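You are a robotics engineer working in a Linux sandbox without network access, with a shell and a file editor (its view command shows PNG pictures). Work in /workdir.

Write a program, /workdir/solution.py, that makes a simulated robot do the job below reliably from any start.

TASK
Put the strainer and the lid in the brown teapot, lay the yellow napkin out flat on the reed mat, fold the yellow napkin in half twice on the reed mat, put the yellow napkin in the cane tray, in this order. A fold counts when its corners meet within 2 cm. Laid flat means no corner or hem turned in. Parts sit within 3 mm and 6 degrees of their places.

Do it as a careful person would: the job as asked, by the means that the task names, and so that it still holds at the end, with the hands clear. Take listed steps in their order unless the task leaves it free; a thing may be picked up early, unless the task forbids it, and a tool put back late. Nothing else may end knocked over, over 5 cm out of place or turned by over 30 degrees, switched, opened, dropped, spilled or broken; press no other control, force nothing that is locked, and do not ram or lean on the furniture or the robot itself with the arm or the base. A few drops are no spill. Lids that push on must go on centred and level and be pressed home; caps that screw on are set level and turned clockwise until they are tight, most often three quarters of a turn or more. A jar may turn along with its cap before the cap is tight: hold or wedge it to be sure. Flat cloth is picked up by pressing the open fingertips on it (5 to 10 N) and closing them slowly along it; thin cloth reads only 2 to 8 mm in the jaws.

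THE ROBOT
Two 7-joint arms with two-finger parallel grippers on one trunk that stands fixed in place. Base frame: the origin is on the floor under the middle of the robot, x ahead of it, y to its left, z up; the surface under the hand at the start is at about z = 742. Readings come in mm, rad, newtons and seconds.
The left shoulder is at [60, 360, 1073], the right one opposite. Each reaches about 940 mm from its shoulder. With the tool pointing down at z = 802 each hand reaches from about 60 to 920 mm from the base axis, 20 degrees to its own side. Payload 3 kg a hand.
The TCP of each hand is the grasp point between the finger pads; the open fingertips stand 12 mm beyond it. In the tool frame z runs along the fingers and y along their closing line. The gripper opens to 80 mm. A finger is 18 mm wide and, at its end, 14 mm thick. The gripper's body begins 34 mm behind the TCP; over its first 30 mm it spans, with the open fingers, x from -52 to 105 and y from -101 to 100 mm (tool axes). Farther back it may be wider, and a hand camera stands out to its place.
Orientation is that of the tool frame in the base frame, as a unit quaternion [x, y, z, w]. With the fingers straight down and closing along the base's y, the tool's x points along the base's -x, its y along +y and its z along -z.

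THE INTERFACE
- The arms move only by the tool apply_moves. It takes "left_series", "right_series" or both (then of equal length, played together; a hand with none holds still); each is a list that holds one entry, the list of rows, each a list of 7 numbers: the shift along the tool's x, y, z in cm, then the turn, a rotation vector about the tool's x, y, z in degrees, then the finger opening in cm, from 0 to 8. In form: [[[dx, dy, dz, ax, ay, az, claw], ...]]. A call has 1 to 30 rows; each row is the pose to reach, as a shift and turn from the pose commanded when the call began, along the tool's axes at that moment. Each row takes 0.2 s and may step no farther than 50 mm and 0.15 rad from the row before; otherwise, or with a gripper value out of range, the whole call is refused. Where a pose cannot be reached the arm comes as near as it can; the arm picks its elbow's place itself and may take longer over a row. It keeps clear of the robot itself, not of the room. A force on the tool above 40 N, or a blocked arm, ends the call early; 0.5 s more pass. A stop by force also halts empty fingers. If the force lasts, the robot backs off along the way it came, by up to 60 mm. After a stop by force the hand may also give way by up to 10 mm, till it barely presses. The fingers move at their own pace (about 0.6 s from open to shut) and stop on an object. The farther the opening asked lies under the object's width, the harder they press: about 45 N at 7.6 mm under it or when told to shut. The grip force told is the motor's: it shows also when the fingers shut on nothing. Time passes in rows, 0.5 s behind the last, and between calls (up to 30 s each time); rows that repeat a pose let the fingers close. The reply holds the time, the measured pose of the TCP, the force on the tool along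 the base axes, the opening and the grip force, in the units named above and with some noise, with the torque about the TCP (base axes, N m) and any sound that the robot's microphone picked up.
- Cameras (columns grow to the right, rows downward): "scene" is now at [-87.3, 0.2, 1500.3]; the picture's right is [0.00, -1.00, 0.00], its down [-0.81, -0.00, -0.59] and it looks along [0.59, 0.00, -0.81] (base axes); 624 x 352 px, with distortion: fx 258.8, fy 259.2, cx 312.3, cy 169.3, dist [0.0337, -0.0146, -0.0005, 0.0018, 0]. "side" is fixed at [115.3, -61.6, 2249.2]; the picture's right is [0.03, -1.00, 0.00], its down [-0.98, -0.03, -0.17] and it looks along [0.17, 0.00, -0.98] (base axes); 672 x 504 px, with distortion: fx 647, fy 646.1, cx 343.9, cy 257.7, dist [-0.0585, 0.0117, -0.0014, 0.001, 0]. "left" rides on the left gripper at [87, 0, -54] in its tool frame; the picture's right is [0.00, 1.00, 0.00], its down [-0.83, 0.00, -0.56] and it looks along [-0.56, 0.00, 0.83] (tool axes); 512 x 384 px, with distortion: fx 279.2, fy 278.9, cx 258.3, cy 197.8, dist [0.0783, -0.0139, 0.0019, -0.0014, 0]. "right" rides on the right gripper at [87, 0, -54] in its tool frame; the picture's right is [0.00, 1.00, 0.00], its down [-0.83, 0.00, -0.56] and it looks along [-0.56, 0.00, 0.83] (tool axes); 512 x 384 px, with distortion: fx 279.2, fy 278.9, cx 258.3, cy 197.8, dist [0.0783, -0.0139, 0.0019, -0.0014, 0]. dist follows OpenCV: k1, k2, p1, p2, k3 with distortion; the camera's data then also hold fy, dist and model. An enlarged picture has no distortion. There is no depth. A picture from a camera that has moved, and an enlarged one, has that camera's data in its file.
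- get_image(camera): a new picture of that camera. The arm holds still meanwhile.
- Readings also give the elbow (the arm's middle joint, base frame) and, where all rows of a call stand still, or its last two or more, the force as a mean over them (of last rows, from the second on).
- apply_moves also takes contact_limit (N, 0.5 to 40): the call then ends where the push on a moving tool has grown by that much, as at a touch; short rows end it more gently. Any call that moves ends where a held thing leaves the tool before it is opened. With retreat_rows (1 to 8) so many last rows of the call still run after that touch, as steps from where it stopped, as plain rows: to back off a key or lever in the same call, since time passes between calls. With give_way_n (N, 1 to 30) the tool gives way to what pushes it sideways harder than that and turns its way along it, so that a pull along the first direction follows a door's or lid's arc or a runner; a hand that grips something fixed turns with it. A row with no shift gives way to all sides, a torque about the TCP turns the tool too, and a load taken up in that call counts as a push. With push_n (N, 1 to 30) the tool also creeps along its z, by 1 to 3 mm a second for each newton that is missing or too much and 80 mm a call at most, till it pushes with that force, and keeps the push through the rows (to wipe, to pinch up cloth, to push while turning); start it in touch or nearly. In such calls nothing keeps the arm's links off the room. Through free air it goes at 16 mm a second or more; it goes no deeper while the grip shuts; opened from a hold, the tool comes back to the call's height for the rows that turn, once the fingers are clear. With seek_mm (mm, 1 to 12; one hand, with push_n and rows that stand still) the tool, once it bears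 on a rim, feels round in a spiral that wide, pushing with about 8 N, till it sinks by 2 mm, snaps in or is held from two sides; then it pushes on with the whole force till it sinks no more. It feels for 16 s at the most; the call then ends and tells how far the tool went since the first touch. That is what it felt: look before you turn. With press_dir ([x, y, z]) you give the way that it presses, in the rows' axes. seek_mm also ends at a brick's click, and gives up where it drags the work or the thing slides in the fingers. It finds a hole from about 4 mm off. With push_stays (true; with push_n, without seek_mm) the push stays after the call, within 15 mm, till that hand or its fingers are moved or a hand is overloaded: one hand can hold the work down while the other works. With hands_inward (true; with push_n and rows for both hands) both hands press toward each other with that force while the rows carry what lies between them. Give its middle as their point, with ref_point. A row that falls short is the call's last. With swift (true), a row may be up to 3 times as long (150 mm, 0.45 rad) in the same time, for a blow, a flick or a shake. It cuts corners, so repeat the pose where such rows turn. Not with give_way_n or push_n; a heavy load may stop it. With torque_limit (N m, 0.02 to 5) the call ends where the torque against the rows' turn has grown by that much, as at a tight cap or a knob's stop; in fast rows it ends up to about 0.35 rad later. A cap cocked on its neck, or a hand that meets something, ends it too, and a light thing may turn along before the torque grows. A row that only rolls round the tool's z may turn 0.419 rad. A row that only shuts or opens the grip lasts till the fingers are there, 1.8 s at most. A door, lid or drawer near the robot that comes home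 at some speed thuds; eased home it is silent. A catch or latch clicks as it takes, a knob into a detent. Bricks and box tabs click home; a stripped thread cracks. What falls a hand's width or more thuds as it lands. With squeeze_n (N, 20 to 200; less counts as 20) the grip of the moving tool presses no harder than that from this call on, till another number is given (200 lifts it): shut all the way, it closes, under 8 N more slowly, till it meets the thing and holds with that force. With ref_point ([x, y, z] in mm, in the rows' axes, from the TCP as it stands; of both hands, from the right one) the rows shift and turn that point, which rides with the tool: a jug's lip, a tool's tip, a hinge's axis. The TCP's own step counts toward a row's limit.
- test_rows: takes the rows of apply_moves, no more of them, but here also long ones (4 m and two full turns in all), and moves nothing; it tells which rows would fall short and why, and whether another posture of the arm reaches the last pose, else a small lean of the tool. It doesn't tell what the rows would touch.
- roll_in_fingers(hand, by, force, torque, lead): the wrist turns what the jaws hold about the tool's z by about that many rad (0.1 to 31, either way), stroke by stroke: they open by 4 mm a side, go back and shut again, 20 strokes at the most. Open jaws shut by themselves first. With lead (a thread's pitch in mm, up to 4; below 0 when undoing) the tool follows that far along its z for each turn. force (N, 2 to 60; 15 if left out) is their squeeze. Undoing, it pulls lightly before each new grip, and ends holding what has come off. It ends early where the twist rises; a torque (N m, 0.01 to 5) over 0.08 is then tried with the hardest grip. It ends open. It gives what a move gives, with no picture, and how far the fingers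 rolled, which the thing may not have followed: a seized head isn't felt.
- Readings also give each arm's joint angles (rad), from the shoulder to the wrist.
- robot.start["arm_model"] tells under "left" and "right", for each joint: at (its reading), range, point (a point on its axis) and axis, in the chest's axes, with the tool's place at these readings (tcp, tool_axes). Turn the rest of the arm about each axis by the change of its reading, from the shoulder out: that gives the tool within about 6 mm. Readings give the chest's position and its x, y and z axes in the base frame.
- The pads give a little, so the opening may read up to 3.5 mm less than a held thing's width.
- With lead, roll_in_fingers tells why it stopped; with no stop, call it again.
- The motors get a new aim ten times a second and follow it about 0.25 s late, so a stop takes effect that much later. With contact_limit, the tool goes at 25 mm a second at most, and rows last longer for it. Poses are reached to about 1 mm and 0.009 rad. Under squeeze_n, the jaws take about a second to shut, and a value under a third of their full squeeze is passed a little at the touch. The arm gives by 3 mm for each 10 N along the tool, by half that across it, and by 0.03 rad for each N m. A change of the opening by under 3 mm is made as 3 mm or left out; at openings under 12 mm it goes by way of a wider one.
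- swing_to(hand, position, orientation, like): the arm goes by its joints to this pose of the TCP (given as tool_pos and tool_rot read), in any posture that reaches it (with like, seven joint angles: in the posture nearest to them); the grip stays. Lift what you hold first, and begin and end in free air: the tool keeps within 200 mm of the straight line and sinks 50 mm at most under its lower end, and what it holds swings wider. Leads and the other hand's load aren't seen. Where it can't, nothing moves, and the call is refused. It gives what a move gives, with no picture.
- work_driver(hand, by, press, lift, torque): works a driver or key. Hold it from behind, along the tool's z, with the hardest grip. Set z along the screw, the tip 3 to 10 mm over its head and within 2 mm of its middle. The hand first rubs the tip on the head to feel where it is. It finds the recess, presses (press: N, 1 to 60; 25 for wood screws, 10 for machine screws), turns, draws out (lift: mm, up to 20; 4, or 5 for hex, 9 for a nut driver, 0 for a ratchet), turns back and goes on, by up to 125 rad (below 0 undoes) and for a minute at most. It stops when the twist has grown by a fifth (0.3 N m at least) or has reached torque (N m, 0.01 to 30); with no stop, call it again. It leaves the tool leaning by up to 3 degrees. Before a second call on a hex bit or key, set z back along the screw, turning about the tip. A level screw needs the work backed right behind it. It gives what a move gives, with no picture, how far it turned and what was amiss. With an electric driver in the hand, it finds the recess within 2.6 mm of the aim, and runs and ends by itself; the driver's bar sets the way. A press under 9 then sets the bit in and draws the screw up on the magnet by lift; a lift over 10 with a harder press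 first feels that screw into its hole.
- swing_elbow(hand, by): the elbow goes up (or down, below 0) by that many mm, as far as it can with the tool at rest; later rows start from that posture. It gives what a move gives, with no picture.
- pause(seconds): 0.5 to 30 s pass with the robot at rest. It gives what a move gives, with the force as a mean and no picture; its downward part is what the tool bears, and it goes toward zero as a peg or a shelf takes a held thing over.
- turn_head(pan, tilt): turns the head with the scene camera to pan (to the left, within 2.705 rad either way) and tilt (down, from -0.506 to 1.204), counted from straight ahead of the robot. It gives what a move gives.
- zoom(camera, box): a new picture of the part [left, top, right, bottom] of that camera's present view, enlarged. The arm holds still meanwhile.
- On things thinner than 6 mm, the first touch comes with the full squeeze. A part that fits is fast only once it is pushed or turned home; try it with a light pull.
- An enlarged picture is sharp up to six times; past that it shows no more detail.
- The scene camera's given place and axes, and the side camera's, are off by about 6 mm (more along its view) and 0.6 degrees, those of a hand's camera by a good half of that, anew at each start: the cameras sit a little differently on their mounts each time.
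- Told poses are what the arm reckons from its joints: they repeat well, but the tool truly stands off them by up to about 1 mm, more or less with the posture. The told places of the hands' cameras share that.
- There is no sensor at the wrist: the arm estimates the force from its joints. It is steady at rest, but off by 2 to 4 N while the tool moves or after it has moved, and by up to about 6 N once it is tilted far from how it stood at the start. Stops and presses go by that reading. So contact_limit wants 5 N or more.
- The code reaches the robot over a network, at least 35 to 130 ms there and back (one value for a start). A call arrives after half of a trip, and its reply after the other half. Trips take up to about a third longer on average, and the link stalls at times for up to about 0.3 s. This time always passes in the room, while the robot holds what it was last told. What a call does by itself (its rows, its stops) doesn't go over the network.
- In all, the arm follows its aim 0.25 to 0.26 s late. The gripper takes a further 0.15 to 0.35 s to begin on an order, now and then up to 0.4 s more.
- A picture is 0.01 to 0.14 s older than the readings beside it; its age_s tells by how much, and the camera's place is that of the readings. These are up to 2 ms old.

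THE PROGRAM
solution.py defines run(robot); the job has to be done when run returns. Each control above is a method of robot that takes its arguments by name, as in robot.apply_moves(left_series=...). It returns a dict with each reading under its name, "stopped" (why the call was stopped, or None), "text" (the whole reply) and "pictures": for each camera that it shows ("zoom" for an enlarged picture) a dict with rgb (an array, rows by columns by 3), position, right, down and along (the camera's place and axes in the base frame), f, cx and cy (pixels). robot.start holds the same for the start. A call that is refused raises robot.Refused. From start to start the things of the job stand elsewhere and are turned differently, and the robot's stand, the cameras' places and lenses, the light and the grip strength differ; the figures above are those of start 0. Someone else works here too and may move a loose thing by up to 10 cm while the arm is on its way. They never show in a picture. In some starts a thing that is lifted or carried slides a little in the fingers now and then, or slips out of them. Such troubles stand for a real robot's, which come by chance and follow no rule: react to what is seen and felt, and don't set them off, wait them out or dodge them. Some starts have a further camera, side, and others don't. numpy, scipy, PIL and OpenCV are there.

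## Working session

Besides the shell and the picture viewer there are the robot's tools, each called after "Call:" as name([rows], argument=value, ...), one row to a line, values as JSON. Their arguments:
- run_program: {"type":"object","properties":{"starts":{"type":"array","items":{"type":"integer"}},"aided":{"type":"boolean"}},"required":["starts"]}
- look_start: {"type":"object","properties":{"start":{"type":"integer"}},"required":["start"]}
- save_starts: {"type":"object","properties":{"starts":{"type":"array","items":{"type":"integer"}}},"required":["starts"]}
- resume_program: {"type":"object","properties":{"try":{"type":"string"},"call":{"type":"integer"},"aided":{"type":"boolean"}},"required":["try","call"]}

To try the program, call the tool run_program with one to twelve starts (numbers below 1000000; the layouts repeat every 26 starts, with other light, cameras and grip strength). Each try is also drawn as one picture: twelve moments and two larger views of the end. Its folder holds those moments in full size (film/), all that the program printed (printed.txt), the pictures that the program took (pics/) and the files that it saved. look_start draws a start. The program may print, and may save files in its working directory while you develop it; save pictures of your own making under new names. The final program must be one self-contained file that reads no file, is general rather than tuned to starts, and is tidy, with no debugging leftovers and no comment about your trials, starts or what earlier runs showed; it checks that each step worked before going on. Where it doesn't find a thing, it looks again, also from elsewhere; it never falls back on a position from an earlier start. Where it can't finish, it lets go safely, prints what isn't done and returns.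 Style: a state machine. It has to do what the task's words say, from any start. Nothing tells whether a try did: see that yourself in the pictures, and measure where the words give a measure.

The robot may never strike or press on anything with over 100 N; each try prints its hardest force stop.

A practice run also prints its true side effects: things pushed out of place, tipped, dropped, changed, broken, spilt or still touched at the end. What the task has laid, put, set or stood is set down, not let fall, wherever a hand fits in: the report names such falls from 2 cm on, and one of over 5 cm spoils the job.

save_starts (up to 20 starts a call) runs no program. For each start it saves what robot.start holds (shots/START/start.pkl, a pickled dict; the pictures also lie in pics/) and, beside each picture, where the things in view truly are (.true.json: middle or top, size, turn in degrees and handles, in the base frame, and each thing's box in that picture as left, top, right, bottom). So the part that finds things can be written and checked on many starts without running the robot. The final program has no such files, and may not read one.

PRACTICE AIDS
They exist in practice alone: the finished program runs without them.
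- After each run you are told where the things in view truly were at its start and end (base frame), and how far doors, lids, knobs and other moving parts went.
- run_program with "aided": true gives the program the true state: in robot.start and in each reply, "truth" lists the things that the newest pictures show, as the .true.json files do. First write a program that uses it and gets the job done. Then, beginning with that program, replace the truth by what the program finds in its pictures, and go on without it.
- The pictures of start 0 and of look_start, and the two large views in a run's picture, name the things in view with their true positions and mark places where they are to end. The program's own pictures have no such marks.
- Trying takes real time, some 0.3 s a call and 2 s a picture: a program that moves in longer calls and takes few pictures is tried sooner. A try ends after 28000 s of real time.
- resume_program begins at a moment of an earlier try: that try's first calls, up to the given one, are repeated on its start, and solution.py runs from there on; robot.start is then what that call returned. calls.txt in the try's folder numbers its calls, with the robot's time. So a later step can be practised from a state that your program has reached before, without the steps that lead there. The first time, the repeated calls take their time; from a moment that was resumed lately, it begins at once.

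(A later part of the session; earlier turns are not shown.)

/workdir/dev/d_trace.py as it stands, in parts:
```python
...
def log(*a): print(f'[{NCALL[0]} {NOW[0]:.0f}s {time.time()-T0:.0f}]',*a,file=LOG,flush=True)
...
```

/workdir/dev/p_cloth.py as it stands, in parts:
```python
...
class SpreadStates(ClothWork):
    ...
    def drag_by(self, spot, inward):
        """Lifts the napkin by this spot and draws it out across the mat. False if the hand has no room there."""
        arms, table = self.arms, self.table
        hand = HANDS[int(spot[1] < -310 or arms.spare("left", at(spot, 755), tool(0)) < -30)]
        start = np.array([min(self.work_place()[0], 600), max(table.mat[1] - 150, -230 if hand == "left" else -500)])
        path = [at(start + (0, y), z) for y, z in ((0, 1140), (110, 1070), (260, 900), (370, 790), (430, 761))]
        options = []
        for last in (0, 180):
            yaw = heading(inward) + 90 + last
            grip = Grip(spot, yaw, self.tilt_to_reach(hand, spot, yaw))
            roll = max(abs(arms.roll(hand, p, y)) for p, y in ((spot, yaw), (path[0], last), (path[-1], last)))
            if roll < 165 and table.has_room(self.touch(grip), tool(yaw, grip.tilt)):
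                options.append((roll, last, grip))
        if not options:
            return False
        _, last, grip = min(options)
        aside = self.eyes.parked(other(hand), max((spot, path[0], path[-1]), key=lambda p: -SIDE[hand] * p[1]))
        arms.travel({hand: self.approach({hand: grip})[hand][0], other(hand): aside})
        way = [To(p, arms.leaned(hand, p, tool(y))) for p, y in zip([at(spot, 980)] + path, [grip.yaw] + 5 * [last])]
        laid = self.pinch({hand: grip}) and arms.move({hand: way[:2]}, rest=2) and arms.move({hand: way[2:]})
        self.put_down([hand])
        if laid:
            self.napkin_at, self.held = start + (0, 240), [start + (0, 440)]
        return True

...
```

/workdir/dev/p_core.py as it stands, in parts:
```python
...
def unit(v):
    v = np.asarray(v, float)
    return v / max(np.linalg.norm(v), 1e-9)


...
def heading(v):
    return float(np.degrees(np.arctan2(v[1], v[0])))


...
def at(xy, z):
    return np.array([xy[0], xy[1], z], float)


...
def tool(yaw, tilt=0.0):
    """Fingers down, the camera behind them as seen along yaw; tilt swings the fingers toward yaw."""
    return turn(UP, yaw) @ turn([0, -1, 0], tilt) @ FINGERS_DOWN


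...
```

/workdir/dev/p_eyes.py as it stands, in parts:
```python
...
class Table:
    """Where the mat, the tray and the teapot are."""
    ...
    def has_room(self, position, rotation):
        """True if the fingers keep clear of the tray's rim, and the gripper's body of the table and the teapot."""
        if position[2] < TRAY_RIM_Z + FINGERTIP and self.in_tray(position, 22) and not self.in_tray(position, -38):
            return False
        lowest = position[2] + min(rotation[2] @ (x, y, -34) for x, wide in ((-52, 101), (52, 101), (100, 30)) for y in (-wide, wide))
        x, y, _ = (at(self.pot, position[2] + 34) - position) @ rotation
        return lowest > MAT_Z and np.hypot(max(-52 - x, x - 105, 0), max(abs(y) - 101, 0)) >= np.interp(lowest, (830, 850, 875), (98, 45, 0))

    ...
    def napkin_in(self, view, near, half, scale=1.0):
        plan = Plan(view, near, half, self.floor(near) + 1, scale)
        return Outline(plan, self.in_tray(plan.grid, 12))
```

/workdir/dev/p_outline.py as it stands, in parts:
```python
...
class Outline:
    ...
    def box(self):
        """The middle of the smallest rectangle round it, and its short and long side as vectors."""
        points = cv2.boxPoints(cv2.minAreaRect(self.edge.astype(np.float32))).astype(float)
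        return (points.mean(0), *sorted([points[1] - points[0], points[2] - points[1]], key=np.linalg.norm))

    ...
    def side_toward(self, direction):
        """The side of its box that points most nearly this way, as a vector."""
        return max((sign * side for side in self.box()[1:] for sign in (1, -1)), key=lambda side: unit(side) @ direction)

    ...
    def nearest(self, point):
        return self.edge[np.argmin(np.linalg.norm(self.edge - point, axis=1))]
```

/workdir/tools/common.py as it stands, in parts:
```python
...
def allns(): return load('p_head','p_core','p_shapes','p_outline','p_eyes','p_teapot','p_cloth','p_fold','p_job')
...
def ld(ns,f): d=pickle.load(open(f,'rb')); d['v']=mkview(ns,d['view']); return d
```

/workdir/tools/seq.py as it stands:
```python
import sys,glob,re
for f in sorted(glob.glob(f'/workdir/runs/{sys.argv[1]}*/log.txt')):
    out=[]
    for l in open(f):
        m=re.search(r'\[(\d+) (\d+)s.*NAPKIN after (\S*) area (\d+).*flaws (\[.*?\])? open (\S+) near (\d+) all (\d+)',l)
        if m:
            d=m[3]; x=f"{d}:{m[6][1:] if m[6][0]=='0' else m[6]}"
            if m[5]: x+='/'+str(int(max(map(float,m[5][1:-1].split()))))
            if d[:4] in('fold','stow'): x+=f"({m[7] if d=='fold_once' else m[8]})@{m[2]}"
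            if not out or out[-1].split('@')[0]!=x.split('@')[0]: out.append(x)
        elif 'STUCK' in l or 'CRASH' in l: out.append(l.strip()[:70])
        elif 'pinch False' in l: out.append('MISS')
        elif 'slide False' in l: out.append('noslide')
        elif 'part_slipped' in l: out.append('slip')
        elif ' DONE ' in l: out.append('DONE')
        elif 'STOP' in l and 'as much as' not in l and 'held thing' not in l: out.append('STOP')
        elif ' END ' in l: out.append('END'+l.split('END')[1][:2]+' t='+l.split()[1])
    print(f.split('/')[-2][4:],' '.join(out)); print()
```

```bash
cd /workdir; sed -i 's/if roll < 165 and/if roll < 155 and/' dev/p_cloth.py; tools/mk.sh 620 x_arc.py; python3 tools/smoke.py start_over '080_start171/v0176' '080_start172/v0286' '080_start169/v01[5-9]*stowed' '080_start171/v0152' '080_start171/v0163' '080_start16[5-9]/v*check_stowed' '080_start17[3-6]/v*check_stowed'; grep pinch /tmp/fk_start0/log.txt
```

```text
1816 ../solution.py
080_start171/v0176_check_stowed_napkin.pkl 0.25 start_over>spread
080_start172/v0286_check_stowed_napkin.pkl 0.25 start_over>spread
080_start169/v0156_check_stowed_napkin.pkl 0.26 start_over>spread
080_start171/v0152_check_fold_napkin.pkl 0.5 start_over>spread
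080_start171/v0163_check_fold_napkin.pkl 0.26 start_over>spread
080_start165/v0209_check_stowed_napkin.pkl 0.26 start_over>spread
080_start165/v0343_check_stowed_napkin.pkl 0.24 start_over>spread
080_start167/v0168_check_stowed_napkin.pkl 0.24 start_over>spread
080_start169/v0156_check_stowed_napkin.pkl 0.26 start_over>spread
080_start173/v0202_check_stowed_napkin.pkl 0.25 start_over>spread
080_start175/v0293_check_stowed_napkin.pkl 0.26 start_over>spread
080_start176/v0189_check_stowed_napkin.pkl 0.24 start_over>spread
[6 10s 0]    pinch True [(array([ 522.8, -296.7]), 261, 10, 0)] [2.0]
[16 9s 0]    pinch True [(array([531.7, 165.7]), 56, 0, 0)] [2.0]
[26 10s 0]    pinch True [(array([712.2,  48.3]), 234, 0, 0)] [2.0]
```

```bash
cd /workdir; cat > /tmp/t.py <<'EOF'
import sys; sys.path.insert(0,'/workdir/tools')
from common import *
ns=allns(); globals().update(ns)
for f in sorted(glob.glob('/workdir/runs/080_*/v*check_stowed_napkin.pkl')):
    d=ld(ns,f); t=Table(None,None); t.mat,t.tray,t.pot,t.tray_yaw=d['mat'],d['tray'],d['pot'],d['tray_yaw']
    o=t.napkin_in(d['v'],d['c'],280); cr=d['creases']; sides=[o.side_toward(c) for c in cr]
    corner=o.nearest(o.box()[0]-sum(sides)/2); spot=corner+62*unit(sides[0])+38*unit(sides[1])
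    print(f[14:30],np.round(cr,1).tolist(),'corner',corner-t.tray,'spot',spot-t.tray,'pot',t.pot-t.tray,[t.has_room(at(spot,758.5),tool(heading(sides[1])+90+k)) for k in(0,180)],heading(sides[1]))
EOF
python3 /tmp/t.py
```

```text
080_start165/v02 [[-1.0, -0.1], [0.1, -1.0]] corner [12.69 61.44] spot [-45.05  17.23] pot [120.75  -3.85] [np.True_, np.False_] -84.06018414020012
080_start165/v03 [[-1.0, 0.0], [-0.0, -1.0]] corner [11.88 77.42] spot [-46.32  33.83] pot [120.75  -3.85] [np.True_, np.False_] -84.66744206658313
080_start167/v01 [[-1.0, 0.1], [-0.1, -1.0]] corner [24.57 74.44] spot [-38.81  38.77] pot [121.42  -4.23] [np.True_, np.False_] -92.13206525703998
080_start169/v01 [[-1.0, 0.1], [-0.0, -1.0]] corner [20.34 78.89] spot [-42.19  41.76] pot [121.85  -2.3 ] [np.True_, np.False_] -90.8064614369348
080_start170/v01 [[-1.0, -0.0], [0.0, -1.0]] corner [24.22 68.31] spot [-39.88  33.98] pot [123.07  -1.98] [np.True_, np.False_] -93.3339234765927
080_start171/v01 [[1.0, 0.1], [0.0, -1.0]] corner [-104.93   91.59] spot [-49.38  44.67] pot [120.86  -2.06] [np.True_, np.False_] -98.6836585071646
080_start172/v02 [[-1.0, 0.2], [-0.1, -1.0]] corner [14.62 80.21] spot [-44.64  38.07] pot [119.12  -4.12] [np.True_, np.False_] -86.08543724267015
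080_start173/v02 [[-1.0, -0.0], [-0.0, -1.0]] corner [23.  67.3] spot [-41.55  33.8 ] pot [119.11  -2.97] [np.True_, np.False_] -94.07137714739333
080_start175/v02 [[-1.0, 0.0], [-0.1, -1.0]] corner [22.05 75.67] spot [-39.95  37.67] pot [125.93  -2.7 ] [np.True_, np.False_] -90.00137052870372
080_start176/v01 [[-1.0, -0.0], [0.1, -1.0]] corner [17.93 55.65] spot [-40.94  12.97] pot [123.37  -2.19] [np.True_, np.False_] -85.568356003577
```

Call:
run_program(starts=[177,178,179,180,181,182,183,184,185,186,187,188], aided=true)

```text
start 177: the program ran to its end; ended at 631 s after 285 calls; force stops 1, the hardest at 40 N; side effects: none; picture: runs/081_start177/film.png
truly, at the start (base frame, mm): teapot strainer middle [659.0, 201.0, 768.0], turned 101.0 degrees; brown teapot lid middle [637.0, 369.0, 756.0], turned 126.0 degrees; yellow napkin middle [389.0, 237.0, 756.0], its own corners [[298.0, 250.0, 741.0], [321.0, 169.0, 742.0], [470.0, 173.0, 741.0], [431.0, 331.0, 741.0]], 26% lying open; reed mat top [465.0, -70.0, 742.0], turned 0.0 degrees; tea tray top [447.0, -420.0, 745.0], turned -90.0 degrees; brown teapot middle [570.0, -420.0, 785.0], turned -90.0 degrees
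truly, at the end (base frame, mm): teapot strainer middle [570.0, -424.0, 808.0], turned 101.0 degrees; brown teapot lid middle [570.0, -425.0, 846.0], turned 126.0 degrees; yellow napkin middle [508.0, -20.0, 745.0], its own corners [[615.0, 90.0, 743.0], [629.0, -155.0, 743.0], [358.0, -139.0, 743.0], [380.0, 121.0, 752.0]], 85% lying open; reed mat top [465.0, -70.0, 742.0], turned 0.0 degrees; tea tray top [447.0, -420.0, 745.0], turned -90.0 degrees; brown teapot middle [570.0, -421.0, 785.0], turned -90.0 degrees; cane tray middle [447.0, -420.0, 751.0], turned -90.0 degrees
steps 2 t 631.3

start 178: the program ran to its end; ended at 644 s after 298 calls; force stops 0; side effects: none; picture: runs/081_start178/film.png
truly, at the start (base frame, mm): teapot strainer middle [776.0, 140.0, 768.0], turned -151.0 degrees; brown teapot lid middle [624.0, 402.0, 756.0], turned 159.0 degrees; yellow napkin middle [420.0, 311.0, 762.0], its own corners [[348.0, 304.0, 742.0], [421.0, 245.0, 741.0], [537.0, 325.0, 741.0], [373.0, 334.0, 759.0]], 21% lying open; reed mat top [515.0, -20.0, 742.0], turned 0.0 degrees; tea tray top [497.0, -370.0, 745.0], turned -90.0 degrees; brown teapot middle [620.0, -370.0, 785.0], turned -90.0 degrees
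truly, at the end (base frame, mm): teapot strainer middle [620.0, -373.0, 808.0], turned -146.0 degrees; brown teapot lid middle [620.0, -375.0, 846.0], turned 159.0 degrees; yellow napkin middle [574.0, 22.0, 749.0], its own corners [[447.0, 22.0, 756.0], [433.0, -38.0, 759.0], [685.0, -90.0, 743.0], [706.0, 18.0, 761.0]], 52% lying open; reed mat top [515.0, -20.0, 742.0], turned 0.0 degrees; tea tray top [497.0, -370.0, 745.0], turned -90.0 degrees; brown teapot middle [620.0, -370.0, 785.0], turned -90.0 degrees; cane tray middle [497.0, -370.0, 751.0], turned -90.0 degrees
steps 2 t 643.6

start 179: the program ran to its end; ended at 645 s after 286 calls; force stops 1, the hardest at 40 N; side effects: none; picture: runs/081_start179/film.png
truly, at the start (base frame, mm): teapot strainer middle [726.0, 97.0, 768.0], turned 149.0 degrees; brown teapot lid middle [822.0, 150.0, 756.0], turned 92.0 degrees; yellow napkin middle [517.0, 185.0, 761.0], its own corners [[441.0, 194.0, 741.0], [501.0, 117.0, 741.0], [632.0, 175.0, 741.0], [493.0, 278.0, 756.0]], 22% lying open; reed mat top [565.0, -170.0, 742.0], turned 0.0 degrees; tea tray top [547.0, -520.0, 745.0], turned -90.0 degrees; brown teapot middle [670.0, -520.0, 785.0], turned -90.0 degrees; cane tray middle [547.0, -520.0, 751.0], turned -90.0 degrees
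truly, at the end (base frame, mm): teapot strainer middle [669.0, -522.0, 808.0], turned 148.0 degrees; brown teapot lid middle [668.0, -522.0, 846.0], turned 92.0 degrees; yellow napkin middle [526.0, -116.0, 750.0], its own corners [[443.0, -205.0, 743.0], [526.0, -13.0, 743.0], [507.0, 18.0, 742.0], [637.0, -166.0, 743.0]], 51% lying open; reed mat top [565.0, -170.0, 742.0], turned 0.0 degrees; tea tray top [547.0, -520.0, 745.0], turned -90.0 degrees; brown teapot middle [670.0, -520.0, 785.0], turned -90.0 degrees; cane tray middle [547.0, -520.0, 751.0], turned -90.0 degrees
steps 2 t 644.6

start 180: the program ran to its end; ended at 629 s after 283 calls; force stops 0; side effects: none; picture: runs/081_start180/film.png
truly, at the start (base frame, mm): teapot strainer middle [760.0, 86.0, 768.0], turned -80.0 degrees; brown teapot lid middle [712.0, 182.0, 756.0], turned -127.0 degrees; yellow napkin middle [495.0, 138.0, 762.0], its own corners [[410.0, 136.0, 741.0], [481.0, 74.0, 741.0], [609.0, 132.0, 741.0], [453.0, 193.0, 777.0]], 22% lying open; reed mat top [565.0, -170.0, 742.0], turned 0.0 degrees; tea tray top [547.0, -520.0, 745.0], turned -90.0 degrees; brown teapot middle [670.0, -520.0, 785.0], turned -90.0 degrees; cane tray middle [547.0, -520.0, 751.0], turned -90.0 degrees
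truly, at the end (base frame, mm): teapot strainer middle [669.0, -522.0, 808.0], turned -80.0 degrees; brown teapot lid middle [668.0, -522.0, 846.0], turned -128.0 degrees; yellow napkin middle [618.0, -102.0, 744.0], its own corners [[540.0, -244.0, 744.0], [541.0, -238.0, 749.0], [778.0, -75.0, 751.0], [777.0, -80.0, 750.0]], 50% lying open; reed mat top [565.0, -170.0, 742.0], turned 0.0 degrees; tea tray top [547.0, -520.0, 745.0], turned -90.0 degrees; brown teapot middle [670.0, -521.0, 785.0], turned -90.0 degrees; cane tray middle [547.0, -520.0, 751.0], turned -90.0 degrees
steps 3 t 629.0

start 181: the program ran to its end; ended at 640 s after 280 calls; force stops 0; side effects: none; picture: runs/081_start181/film.png
truly, at the start (base frame, mm): teapot strainer middle [794.0, 28.0, 768.0], turned -100.0 degrees; brown teapot lid middle [895.0, 57.0, 756.0], turned 172.0 degrees; yellow napkin middle [602.0, 105.0, 759.0], its own corners [[505.0, 102.0, 741.0], [543.0, 33.0, 741.0], [682.0, 47.0, 742.0], [584.0, 124.0, 776.0]], 23% lying open; reed mat top [665.0, -270.0, 742.0], turned 0.0 degrees; tea tray top [647.0, -620.0, 745.0], turned -90.0 degrees; cane tray middle [647.0, -620.0, 751.0], turned -90.0 degrees
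truly, at the end (base frame, mm): teapot strainer middle [769.0, -623.0, 808.0], turned -100.0 degrees; brown teapot lid middle [768.0, -624.0, 846.0], turned 173.0 degrees; yellow napkin middle [666.0, -230.0, 751.0], its own corners [[736.0, -145.0, 743.0], [743.0, -318.0, 743.0], [750.0, -284.0, 743.0], [610.0, -178.0, 743.0]], 42% lying open; reed mat top [665.0, -270.0, 742.0], turned 0.0 degrees; tea tray top [647.0, -620.0, 745.0], turned -90.0 degrees; cane tray middle [647.0, -620.0, 751.0], turned -90.0 degrees; brown teapot middle [770.0, -622.0, 785.0], turned -92.0 degrees; small oil dish middle [712.0, 800.0, 751.0], turned -90.0 degrees
steps 2 t 639.6

start 182: the program ran to its end; ended at 627 s after 314 calls; force stops 0; side effects: none; picture: runs/081_start182/film.png
truly, at the start (base frame, mm): teapot strainer middle [595.0, 253.0, 768.0], turned -26.0 degrees; brown teapot lid middle [694.0, 322.0, 756.0], turned -24.0 degrees; yellow napkin middle [403.0, 375.0, 759.0], its own corners [[319.0, 367.0, 741.0], [335.0, 291.0, 741.0], [491.0, 331.0, 741.0], [369.0, 393.0, 760.0]], 21% lying open; reed mat top [465.0, -20.0, 742.0], turned 0.0 degrees; tea tray top [447.0, -370.0, 745.0], turned -90.0 degrees; brown teapot middle [570.0, -370.0, 785.0], turned -90.0 degrees; cane tray middle [447.0, -370.0, 751.0], turned -90.0 degrees
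truly, at the end (base frame, mm): teapot strainer middle [570.0, -372.0, 808.0], turned -26.0 degrees; brown teapot lid middle [570.0, -373.0, 846.0], turned -24.0 degrees; yellow napkin middle [499.0, -9.0, 749.0], its own corners [[375.0, -56.0, 747.0], [372.0, 118.0, 743.0], [647.0, 80.0, 743.0], [618.0, -5.0, 743.0]], 60% lying open; reed mat top [465.0, -20.0, 742.0], turned 0.0 degrees; tea tray top [447.0, -370.0, 745.0], turned -90.0 degrees; brown teapot middle [570.0, -370.0, 785.0], turned -90.0 degrees; cane tray middle [447.0, -370.0, 751.0], turned -90.0 degrees
steps 2 t 627.3

start 183: the program ran to its end; ended at 629 s after 285 calls; force stops 2, the hardest at 40 N; side effects: none; picture: runs/081_start183/film.png
truly, at the start (base frame, mm): teapot strainer middle [743.0, 131.0, 768.0], turned 114.0 degrees; brown teapot lid middle [642.0, 342.0, 756.0], turned 41.0 degrees; yellow napkin middle [364.0, 312.0, 758.0], its own corners [[295.0, 344.0, 741.0], [331.0, 262.0, 741.0], [465.0, 257.0, 747.0], [418.0, 421.0, 742.0]], 27% lying open; reed mat top [465.0, -20.0, 742.0], turned 0.0 degrees; tea tray top [447.0, -370.0, 745.0], turned -90.0 degrees; brown teapot middle [570.0, -370.0, 785.0], turned -90.0 degrees; cane tray middle [447.0, -370.0, 751.0], turned -90.0 degrees
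truly, at the end (base frame, mm): teapot strainer middle [570.0, -372.0, 808.0], turned 104.0 degrees; brown teapot lid middle [571.0, -371.0, 846.0], turned 44.0 degrees; yellow napkin middle [512.0, -45.0, 747.0], its own corners [[396.0, 116.0, 743.0], [677.0, 59.0, 745.0], [560.0, -100.0, 744.0], [361.0, -149.0, 754.0]], 80% lying open; reed mat top [465.0, -20.0, 742.0], turned 0.0 degrees; tea tray top [447.0, -370.0, 745.0], turned -90.0 degrees; brown teapot middle [570.0, -370.0, 785.0], turned -90.0 degrees; cane tray middle [447.0, -370.0, 751.0], turned -90.0 degrees
steps 2 t 628.8

start 184: the program ran to its end; ended at 627 s after 300 calls; force stops 0; side effects: none; picture: runs/081_start184/film.png
truly, at the start (base frame, mm): teapot strainer middle [825.0, 313.0, 768.0], turned -67.0 degrees; brown teapot lid middle [873.0, 181.0, 756.0], turned 48.0 degrees; yellow napkin middle [636.0, 244.0, 759.0], its own corners [[555.0, 237.0, 741.0], [596.0, 149.0, 741.0], [758.0, 221.0, 741.0], [583.0, 259.0, 760.0]], 23% lying open; reed mat top [715.0, -120.0, 742.0], turned 0.0 degrees; tea tray top [697.0, -470.0, 745.0], turned -90.0 degrees; cane tray middle [697.0, -470.0, 751.0], turned -90.0 degrees
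truly, at the end (base frame, mm): teapot strainer middle [820.0, -472.0, 808.0], turned -67.0 degrees; brown teapot lid middle [820.0, -472.0, 846.0], turned 48.0 degrees; yellow napkin middle [605.0, -102.0, 752.0], its own corners [[531.0, 24.0, 743.0], [549.0, -144.0, 743.0], [713.0, -260.0, 754.0], [663.0, 9.0, 752.0]], 49% lying open; reed mat top [715.0, -120.0, 742.0], turned 0.0 degrees; tea tray top [697.0, -470.0, 745.0], turned -90.0 degrees; cane tray middle [697.0, -470.0, 751.0], turned -90.0 degrees; brown teapot middle [820.0, -470.0, 785.0], turned -90.0 degrees
steps 2 t 627.2

start 185: the program ran to its end; ended at 661 s after 291 calls; force stops 0; side effects: none; picture: runs/081_start185/film.png
truly, at the start (base frame, mm): teapot strainer middle [745.0, 172.0, 768.0], turned 36.0 degrees; brown teapot lid middle [713.0, 301.0, 756.0], turned 14.0 degrees; yellow napkin middle [530.0, 237.0, 762.0], its own corners [[446.0, 222.0, 744.0], [519.0, 162.0, 741.0], [651.0, 236.0, 741.0], [490.0, 254.0, 777.0]], 23% lying open; reed mat top [615.0, -120.0, 742.0], turned 0.0 degrees; tea tray top [597.0, -470.0, 745.0], turned -90.0 degrees; cane tray middle [597.0, -470.0, 751.0], turned -90.0 degrees; brown teapot middle [720.0, -470.0, 785.0], turned -90.0 degrees
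truly, at the end (base frame, mm): teapot strainer middle [720.0, -472.0, 808.0], turned 43.0 degrees; brown teapot lid middle [721.0, -473.0, 846.0], turned 13.0 degrees; yellow napkin middle [686.0, -37.0, 745.0], its own corners [[791.0, -67.0, 751.0], [780.0, -64.0, 754.0], [770.0, -61.0, 743.0], [772.0, -69.0, 743.0]], 28% lying open; reed mat top [615.0, -120.0, 742.0], turned 0.0 degrees; tea tray top [597.0, -470.0, 745.0], turned -90.0 degrees; brown teapot middle [720.0, -470.0, 785.0], turned -90.0 degrees; cane tray middle [597.0, -470.0, 751.0], turned -90.0 degrees
steps 3 t 660.8

start 186: the program ran to its end; ended at 633 s after 304 calls; force stops 0; side effects: none; picture: runs/081_start186/film.png
truly, at the start (base frame, mm): teapot strainer middle [833.0, 142.0, 768.0], turned -125.0 degrees; brown teapot lid middle [658.0, 359.0, 756.0], turned 4.0 degrees; yellow napkin middle [462.0, 347.0, 756.0], its own corners [[361.0, 366.0, 741.0], [413.0, 297.0, 741.0], [560.0, 298.0, 741.0], [485.0, 425.0, 747.0]], 27% lying open; reed mat top [515.0, -20.0, 742.0], turned 0.0 degrees; tea tray top [497.0, -370.0, 745.0], turned -90.0 degrees
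truly, at the end (base frame, mm): teapot strainer middle [619.0, -372.0, 808.0], turned -124.0 degrees; brown teapot lid middle [619.0, -372.0, 846.0], turned 4.0 degrees; yellow napkin middle [542.0, 14.0, 746.0], its own corners [[427.0, 87.0, 750.0], [656.0, 141.0, 744.0], [689.0, -115.0, 744.0], [418.0, -115.0, 743.0]], 82% lying open; reed mat top [515.0, -20.0, 742.0], turned 0.0 degrees; tea tray top [497.0, -370.0, 745.0], turned -90.0 degrees; brown teapot middle [620.0, -370.0, 785.0], turned -90.0 degrees; cane tray middle [497.0, -370.0, 751.0], turned -90.0 degrees
steps 2 t 633.2

start 187: the program ran to its end; ended at 637 s after 285 calls; force stops 0; side effects: none; picture: runs/081_start187/film.png
truly, at the start (base frame, mm): teapot strainer middle [739.0, 324.0, 768.0], turned 4.0 degrees; brown teapot lid middle [672.0, 449.0, 756.0], turned 21.0 degrees; yellow napkin middle [452.0, 451.0, 761.0], its own corners [[372.0, 447.0, 749.0], [439.0, 372.0, 741.0], [556.0, 428.0, 741.0], [403.0, 488.0, 764.0]], 21% lying open; reed mat top [515.0, 80.0, 742.0], turned 0.0 degrees; tea tray top [497.0, -270.0, 745.0], turned -90.0 degrees
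truly, at the end (base frame, mm): teapot strainer middle [620.0, -273.0, 808.0], turned 4.0 degrees; brown teapot lid middle [621.0, -273.0, 846.0], turned 23.0 degrees; yellow napkin middle [480.0, 68.0, 746.0], its own corners [[425.0, -81.0, 745.0], [413.0, -51.0, 748.0], [422.0, 223.0, 743.0], [426.0, 200.0, 749.0]], 49% lying open; reed mat top [515.0, 80.0, 742.0], turned 0.0 degrees; tea tray top [497.0, -270.0, 745.0], turned -90.0 degrees; brown teapot middle [620.0, -270.0, 785.0], turned -90.0 degrees; cane tray middle [497.0, -270.0, 751.0], turned -90.0 degrees
steps 2 t 637.4

start 188: the program ran to its end; ended at 641 s after 274 calls; force stops 0; side effects: none; picture: runs/081_start188/film.png
truly, at the start (base frame, mm): teapot strainer middle [755.0, 181.0, 768.0], turned -62.0 degrees; brown teapot lid middle [745.0, 355.0, 756.0], turned 121.0 degrees; yellow napkin middle [556.0, 238.0, 755.0], its own corners [[466.0, 248.0, 747.0], [525.0, 180.0, 742.0], [628.0, 165.0, 747.0], [524.0, 273.0, 757.0]], 25% lying open; reed mat top [615.0, -120.0, 742.0], turned 0.0 degrees; tea tray top [597.0, -470.0, 745.0], turned -90.0 degrees
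truly, at the end (base frame, mm): teapot strainer middle [720.0, -474.0, 808.0], turned -62.0 degrees; brown teapot lid middle [720.0, -475.0, 846.0], turned 121.0 degrees; yellow napkin middle [645.0, -59.0, 746.0], its own corners [[714.0, 85.0, 746.0], [711.0, 84.0, 757.0], [720.0, -200.0, 752.0], [710.0, -204.0, 743.0]], 49% lying open; reed mat top [615.0, -120.0, 742.0], turned 0.0 degrees; tea tray top [597.0, -470.0, 745.0], turned -90.0 degrees; brown teapot middle [720.0, -470.0, 785.0], turned -90.0 degrees; cane tray middle [597.0, -470.0, 751.0], turned -90.0 degrees
steps 3 t 640.5
```

```bash
cd /workdir; python3 tools/seq.py 081; cat > tools/trials.py <<'EOF'
import sys,glob,re,json,numpy as np
from collections import defaultdict
R=defaultdict(list); O=defaultdict(list)
for f in sorted(glob.glob(f'/workdir/runs/{sys.argv[1]}*/log.txt')):
    line={0:[],1:[]}
    for l in open(f):
        m=re.search(r'TRIAL (\d) (\d) (\S+) (\S+) (\[\[.*?\]\]) (.*)',l)
        if m:
            v,u,b=json.loads(m[5]); line[int(m[1])].append(f"{m[3]}{'' if m[4]=='True' else '!'}({v[0]:.0f},{v[1]:.0f})")
            if m[4]=='True': R[m[1],m[3]].append(v); O[m[1],m[2]].append(v)
    print(f.split('start')[1][:3],*line[0],'|',*line[1])
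for D in(R,O):
  for k in sorted(D): a=np.array(D[k]); print(k,len(a),a.mean().round(1),a.std().round(1))
EOF
python3 tools/trials.py 081; python3 tools/layers.py '081_*'
```

```text
start177 :.26 MISS drag:.26 drag:.36 STOP lay:.5 lay:.56 lay:.58 lay:.57 lay:.87/30 comb4:.91/18 comb0:.92/12 comb2:.92/12 iron4:.95/8 iron2:.92/2 iron2:.9/10 tauten:.98/0 fold_once:.51(18)@498 turn_strip:.51 STOP fold_again:.5(286)@534 start_over:.41 lay:.81/13 tauten:.83/6 comb0:.86/8 END 2 t=631s

start178 :.21 drag:.38 lay:.42 lay:.75 lay:.93/-4 tauten:.97/-6 centre:.97/-5 fold_once:.52(21)@309 start_over:.31 lay:.85/13 tauten:.85/13 lay:.92/6 comb4:.94/7 iron4:.95/-2 tauten:.99/-2 fold_once:.5(12)@455 turn_strip:.51 fold_again:.26(179)@547 start_over:.24 drag:.28 lay:.43 END 2 t=644s

start179 :.22 drag:.3 lay:.45 lay:.79 lay:.9/26 tauten:.92/23 comb0:.95/-2 tauten:.97/-3 fold_once:.5(16)@337 turn_strip:.51 fold_again:.29(36)@430 stow:.26(25)@465 DONE STOP MISS start_over:.26 drag:.26 drag:.43 lay:.47 lay:.5 lay:.51 END 2 t=645s

start180 :.22 drag:.38 MISS lay:.38 drag:.36 MISS lay:.36 lay:.42 lay:.47 lay:.97/-1 tauten:.98/-3 fold_once:.51(19)@356 turn_strip:.52 fold_again:.28(40)@453 start_over:.4 lay:.9/21 tauten:.9/21 comb4:.95/7 iron4:.91/1 iron2:.92/1 tauten:.95/-2 fold_once:.49(8)@603 turn_strip:.5 END 3 t=629s

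start181 :.25 drag:.32 lay:.49 lay:.93/4 iron4:.93/4 noslide turn_round:.92/2 comb6:.95/0 fold_once:.49(15)@313 noslide turn_strip:.5 fold_again:.28(30)@413 stow:.26(35)@448 DONE MISS start_over:.26 drag:.23 MISS drag:.24 lay:.22 lay:.27 drag:.35 END 2 t=640s

start182 :.21 drag:.28 drag:.41 lay:.38 lay:.37 lay:.39 lay:.41 drag:.46 lay:.89/36 comb2:.93/3 iron7:.93/2 iron4:.94/3 comb7:.94/4 iron7:.94/3 comb7:.94/3 MISS lay:.91/21 comb6:.94/5 iron7:.94/5 comb7:.95/3 comb6:.95/4 iron6:.94/4 iron7:.92/-1 tauten:.96/0 fold_once:.49(20)@574 start_over:.42 lay:.6 END 2 t=627s

start183 slip :.27 drag:.49 lay:.64 lay:.92/26 comb4:.95/4 iron0:.95/0 fold_once:.5(12)@292 turn_strip:.5 STOP fold_again:.5(286)@326 fold_again:.5(289)@362 fold_again:.5(294)@396 fold_again:.5(295)@427 STOP fold_again:.49(290)@476 fold_again:.5(293)@507 fold_again:.49(290)@540 start_over:.28 lay:.47 lay:.81/8 END 2 t=629s

start184 :.23 drag:.43 MISS lay:.43 lay:.39 lay:.4 drag:.32 lay:.41 lay:.4 lay:.42 lay:.44 lay:.46 lay:.47 drag:.43 lay:.48 drag:.27 lay:.36 lay:.49 END 2 t=627s

start185 slip slip :.23 drag:.38 lay:.71 lay:.73 lay:.93/8 comb0:.96/7 comb2:.95/3 comb2:.96/5 comb2:.96/4 lay:.96/8 comb2:.97/4 iron2:.97/4 comb2:.97/4 lay:.96/-2 tauten:.97/-1 fold_once:.49(10)@568 turn_strip:.5 END 3 t=661s

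start186 :.27 drag:.37 lay:.74 lay:.95/3 iron7:.95/4 comb7:.96/3 iron7:.92/-2 tauten:.93/0 tauten:.97/0 fold_once:.5(9)@350 turn_strip:.5 STOP fold_again:.5(290)@376 STOP fold_again:.49(284)@404 STOP fold_again:.24(54)@431 start_over:.43 lay:.45 lay:.46 drag:.4 lay:.39 END 2 t=633s

start187 :.21 drag:.42 MISS lay:.42 lay:.68 lay:.95/2 iron4:.95/1 iron0:.96/-2 tauten:1.0/-2 fold_once:.54(24)@303 start_over:.41 lay:.91/16 comb4:.95/13 comb0:.96/11 iron0:.97/1 comb4:.97/2 iron4:.98/-1 fold_once:.52(22)@471 turn_strip:.52 fold_again:.28(32)@565 start_over:.5 lay:.51 END 2 t=637s

start188 :.25 drag:.33 lay:.45 lay:.87/8 comb0:.89/11 tauten:.88/8 tauten:.89/5 MISS lay:.87/10 tauten:.88/8 tauten:.91/19 comb0:.95/4 iron2:.96/3 iron3:.93/0 tauten:.97/-1 fold_once:.52(24)@415 turn_strip:.53 fold_again:.3(208)@512 start_over:.42 lay:.92/3 iron7:.92/0 iron5:.94/-1 tauten:.98/0 END 3 t=640s

177 D(-3,9) F(2,0) C(-4,7) B(1,3) |
178 C(2,2) A(1,4) B(-2,1) B(8,2) B(1,4) | D(3,-1) F(0,0) B(3,-2) C(2,-1) A(2,1) B(1,-2)
179 D(5,5) F(-3,1) B(-4,1) B(-5,1) | F(2,2) B(-2,-1) A(2,1) D(1,0) C(0,1) B(-4,-1)
180 F(2,2) B(1,0) A(1,1) B(-0,0) B(2,10) | F(1,1) C(2,0) B(1,0) D(-0,0) A(2,2) B(1,0)
181 F(0,3) C(2,-0) B(-0,0) B(0,0) | D(5,6) A(7,8) F(5,6) C(3,4) B(2,4) B(2,4)
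182 D(0,9) A(9,1) F(0,1) B(1,-3) |
183 D(2,-2) B(1,1) C(1,-2) B(3,1) |
184 |
185 A(1,4) F(1,3) C(3,1) B(2,-0) | F(5,3) C(5,0) B(3,0) A(3,2) D(6,2) B(3,-0)
186 F(-1,5) C(-2,-0) B(-0,1) B(0,0) | C!(1,0)
187 C(3,5) B(0,5) D(3,5) B(4,0) B(1,-2) | F(1,3) B(1,3) C(0,1) D(-1,1) A(1,1) B(0,1)
188 F(2,3) B(1,0) C(1,3) B(4,0) B(-1,1) | C(0,0) D(-1,0) F(-1,0) A(0,1) B(-1,0) B(-0,0)
('0', 'A') 4 2.7 2.7
('0', 'B') 23 1.0 2.5
('0', 'C') 8 1.4 2.6
('0', 'D') 5 3.3 3.9
('0', 'F') 8 1.3 1.8
('1', 'A') 7 2.2 2.2
('1', 'B') 14 0.5 2.0
('1', 'C') 7 1.1 1.6
('1', 'D') 7 1.5 2.4
('1', 'F') 7 2.1 1.9
('0', '0') 15 2.5 3.1
('0', '1') 11 1.3 2.4
('0', '2') 11 0.8 2.5
('0', '3') 11 1.0 2.5
('1', '0') 7 2.3 1.9
('1', '1') 7 1.6 2.8
('1', '2') 7 1.4 2.1
('1', '3') 7 1.0 1.4
('1', '4') 7 1.5 1.7
('1', '5') 7 0.2 2.0
179 | done v (10,27,15) u (16,22,8) z (1,9,14) | scoo v (10,27,11) u (16,22,7) z (1,7,14) | stow v (1,-1,-17) u (17,22,7) z (2,11,15) base moved (16) jaw 5.8 24.1 head 33
181 | done v (5,25,25) u (-5,11,4) z (0,7,17) | scoo v (4,24,22) u (-6,8,2) z (0,8,18) | stow v (4,34,28) u (-7,-5,-6) z (0,8,11) base moved (17) jaw 4.3 24.0 head 32
```

```bash
cd /workdir; for s in 177 183 186; do echo == $s; sed -n '/STATE fold_again/,$p' runs/081_start$s/log.txt | cut -c1-210 | grep -v "STAGE\|QUAD\|  pot \|  tray \|STATE check\|SWING\|  gap\|  fold " | sed '/STATE start_over/q' | head -60; done
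```

```text
== 177
[236 514s 1439] STATE fold_again
[239 524s 1462]    STOP stopped in row 7 (left hand): the force on the tool passed its limit at 40 N (the readings [28.8, 28.6]
[239 524s 1462]    move False {'left': (0.0, 0.0), 'right': (0.0, 0.0)}
[243 534s 1478] NAPKIN after fold_again area 52 box [154.2 299. ] flaws  open 0.5 near 18 all 286 [[667, -65, 755], [432, -217, 763], [431, -221, 753], [662, -52, 743]] 
[244 534s 1479] STATE start_over
== 183
[160 306s 838] STATE fold_again
[163 317s 861]    STOP stopped in row 6 (right hand): the force on the tool passed its limit at 40 N (the reading [31.4, 37.4]
[163 317s 861]    move False {'left': (0.0, 0.0), 'right': (0.0, 0.0)}
[167 326s 878] NAPKIN after fold_again area 52 box [151.4 300.8] flaws  open 0.5 near 11 all 286 [[436, 192, 743], [666, 31, 754], [666, 22, 748], [439, 188, 743]] 
[168 326s 879] STATE fold_again
[172 338s 920]    left left False 8.7 [[426.6, 179.1], [-0.823, 0.568]]
[173 340s 930]    lift True [(8.6, 35.4), (2.5, 25.4)] open 0.44 near 10 all 238 [[474, 165, 765], [662, 28, 754], [662, 20, 748], [473, 164, 763]]
[179 362s 983] NAPKIN after fold_again area 51 box [151.7 298.6] flaws  open 0.5 near 11 all 289 [[435, 193, 743], [662, 23, 755], [663, 15, 748], [440, 187, 743]] 
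[180 362s 984] STATE fold_again
[184 373s 1012]    left left False 8.9 [[427.9, 181.0], [-0.805, 0.593]]
[185 376s 1022]    lift True [(8.7, 34.7), (2.9, 35.2)] open 0.43 near 11 all 242 [[471, 165, 764], [658, 22, 754], [659, 13, 748], [470, 161, 762]]
[191 396s 1070] NAPKIN after fold_again area 51 box [150.7 299.8] flaws  open 0.5 near 12 all 294 [[433, 193, 743], [660, 18, 755], [662, 9, 748], [439, 187, 743]] 
[192 396s 1071] STATE fold_again
[196 407s 1108]    left left False 8.7 [[427.6, 181.5], [-0.796, 0.605]]
[197 409s 1118]    lift True [(8.7, 35.1), (0.0, 0.0)] open 0.46 near 12 all 246 [[468, 167, 764], [655, 20, 755], [657, 11, 748], [466, 163, 763]]
[202 427s 1166] NAPKIN after fold_again area 51 box [150.4 301.1] flaws  open 0.5 near 12 all 295 [[435, 196, 743], [658, 15, 755], [660, 6, 748], [443, 189, 743]] 
[203 427s 1168] STATE fold_again
[207 438s 1201]    left left False 8.7 [[429.6, 184.5], [-0.781, 0.625]]
[208 440s 1210]    lift True [(8.7, 30.6), (0.0, 14.7)] open 0.46 near 12 all 245 [[469, 168, 765], [652, 18, 755], [654, 8, 748], [468, 166, 763]]
[213 457s 1254] NAPKIN after fold_again area 51 box [150.  301.8] flaws  open 0.5 near 12 all 295 [[436, 199, 743], [655, 13, 755], [657, 3, 749], [444, 192, 743]] 
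[214 457s 1255] STATE fold_again
[217 467s 1273]    STOP stopped in row 7 (left hand): the force on the tool passed its limit at 40 N (the readings [33.1, 33.1]
[217 467s 1273]    move False {'left': (0.0, 0.0), 'right': (0.0, 0.0)}
[221 476s 1292] NAPKIN after fold_again area 51 box [151.8 295.7] flaws  open 0.49 near 13 all 290 [[437, 199, 743], [650, 15, 754], [651, 4, 748], [444, 193, 743]] 
[222 476s 1293] STATE fold_again
[226 488s 1325]    left left False 3.6 [[432.5, 186.3], [-0.758, 0.652]]
[227 490s 1335]    lift True [(2.9, 8.8), (0.0, 0.0)] open 0.45 near 13 all 239 [[473, 165, 770], [645, 14, 754], [647, 3, 748], [474, 166, 763]]
[232 507s 1379] NAPKIN after fold_again area 51 box [150.8 297. ] flaws  open 0.5 near 12 all 293 [[440, 201, 742], [647, 7, 754], [649, -4, 749], [449, 197, 743]] 
[233 507s 1380] STATE fold_again
[237 520s 1415]    left left False 9.7 [[436.1, 189.7], [-0.73, 0.683]]
[238 522s 1425]    lift True [(8.7, 25.4), (0.0, 0.0)] open 0.46 near 15 all 243 [[476, 168, 765], [642, 10, 753], [644, -4, 748], [475, 170, 761]]
[243 540s 1472] NAPKIN after fold_again area 50 box [152.  295.9] flaws  open 0.49 near 14 all 290 [[449, 202, 742], [643, 0, 753], [644, -13, 748], [460, 197, 743]] 
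[244 540s 1473] STATE start_over
== 186
[184 365s 918] STATE fold_again
[186 371s 926]    STOP stopped in row 24 (left hand): the arm was blocked (arm near the other arm); the commanded [45.4, 45.8]
[186 371s 926]    move False {'left': (0.0, 0.0), 'right': (0.0, 0.0)}
[188 376s 934] NAPKIN after fold_again area 51 box [148.  302.2] flaws  open 0.5 near 9 all 290 [[725, -15, 745], [723, -17, 754], [487, -181, 746], [489, -182, 746]] 
[189 376s 935] STATE fold_again
[190 376s 938]    TEST ['left hand would fall short: row 13 (row 13: the arm would meet the other arm; short by 10.0 mm and 0.0 rad; another posture of the arm reaches the last pose)']
[194 388s 964]    left right False 9.0 [[479.0, -172.9], [-0.827, -0.562]]
[195 390s 973]    lift True [(1.9, 6.5), (8.6, 23.5)] open 0.46 near 33 all 274 [[723, -15, 745], [721, -18, 754], [518, -157, 775], [495, -166, 753]]
[196 394s 986]    STOP stopped in row 17 (left hand): the arm was blocked (arm near the other arm); the commanded [3.8, 3.2]
[196 394s 986]    move False {'left': (0.0, 0.0), 'right': (0.0, 0.0)}
[199 404s 1009] NAPKIN after fold_again area 50 box [148.2 296.4] flaws  open 0.49 near 10 all 284 [[723, -15, 745], [721, -18, 754], [492, -180, 745], [493, -175, 745]] 
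[200 404s 1010] STATE fold_again
[204 416s 1037]    left right False 2.9 [[485.1, -170.5], [-0.812, -0.584]]
[205 418s 1047]    lift True [(2.6, 5.8), (2.6, 6.5)] open 0.44 near 16 all 240 [[723, -16, 745], [721, -19, 754], [528, -152, 775], [519, -139, 778]]
[206 422s 1073]    STOP stopped in row 20 (left hand): the arm was blocked (arm near the other arm); the commanded [2.6, 2.6]
[206 422s 1073]    move False {'left': (0.0, 0.0), 'right': (0.0, 0.0)}
[206 422s 1073]    TRIAL 1 0 C False [[0.6, 0.0], [0.8, 0.0], [0.0, 0.0]] [2.6, 2.6]
[211 431s 1098] NAPKIN after fold_again area 24 box [136.2 154.3] flaws  open 0.24 near 14 all 54 [[723, -16, 745], [723, -22, 750], [686, -37, 760], [674, -31, 763]] 
[212 431s 1099] STATE start_over
```

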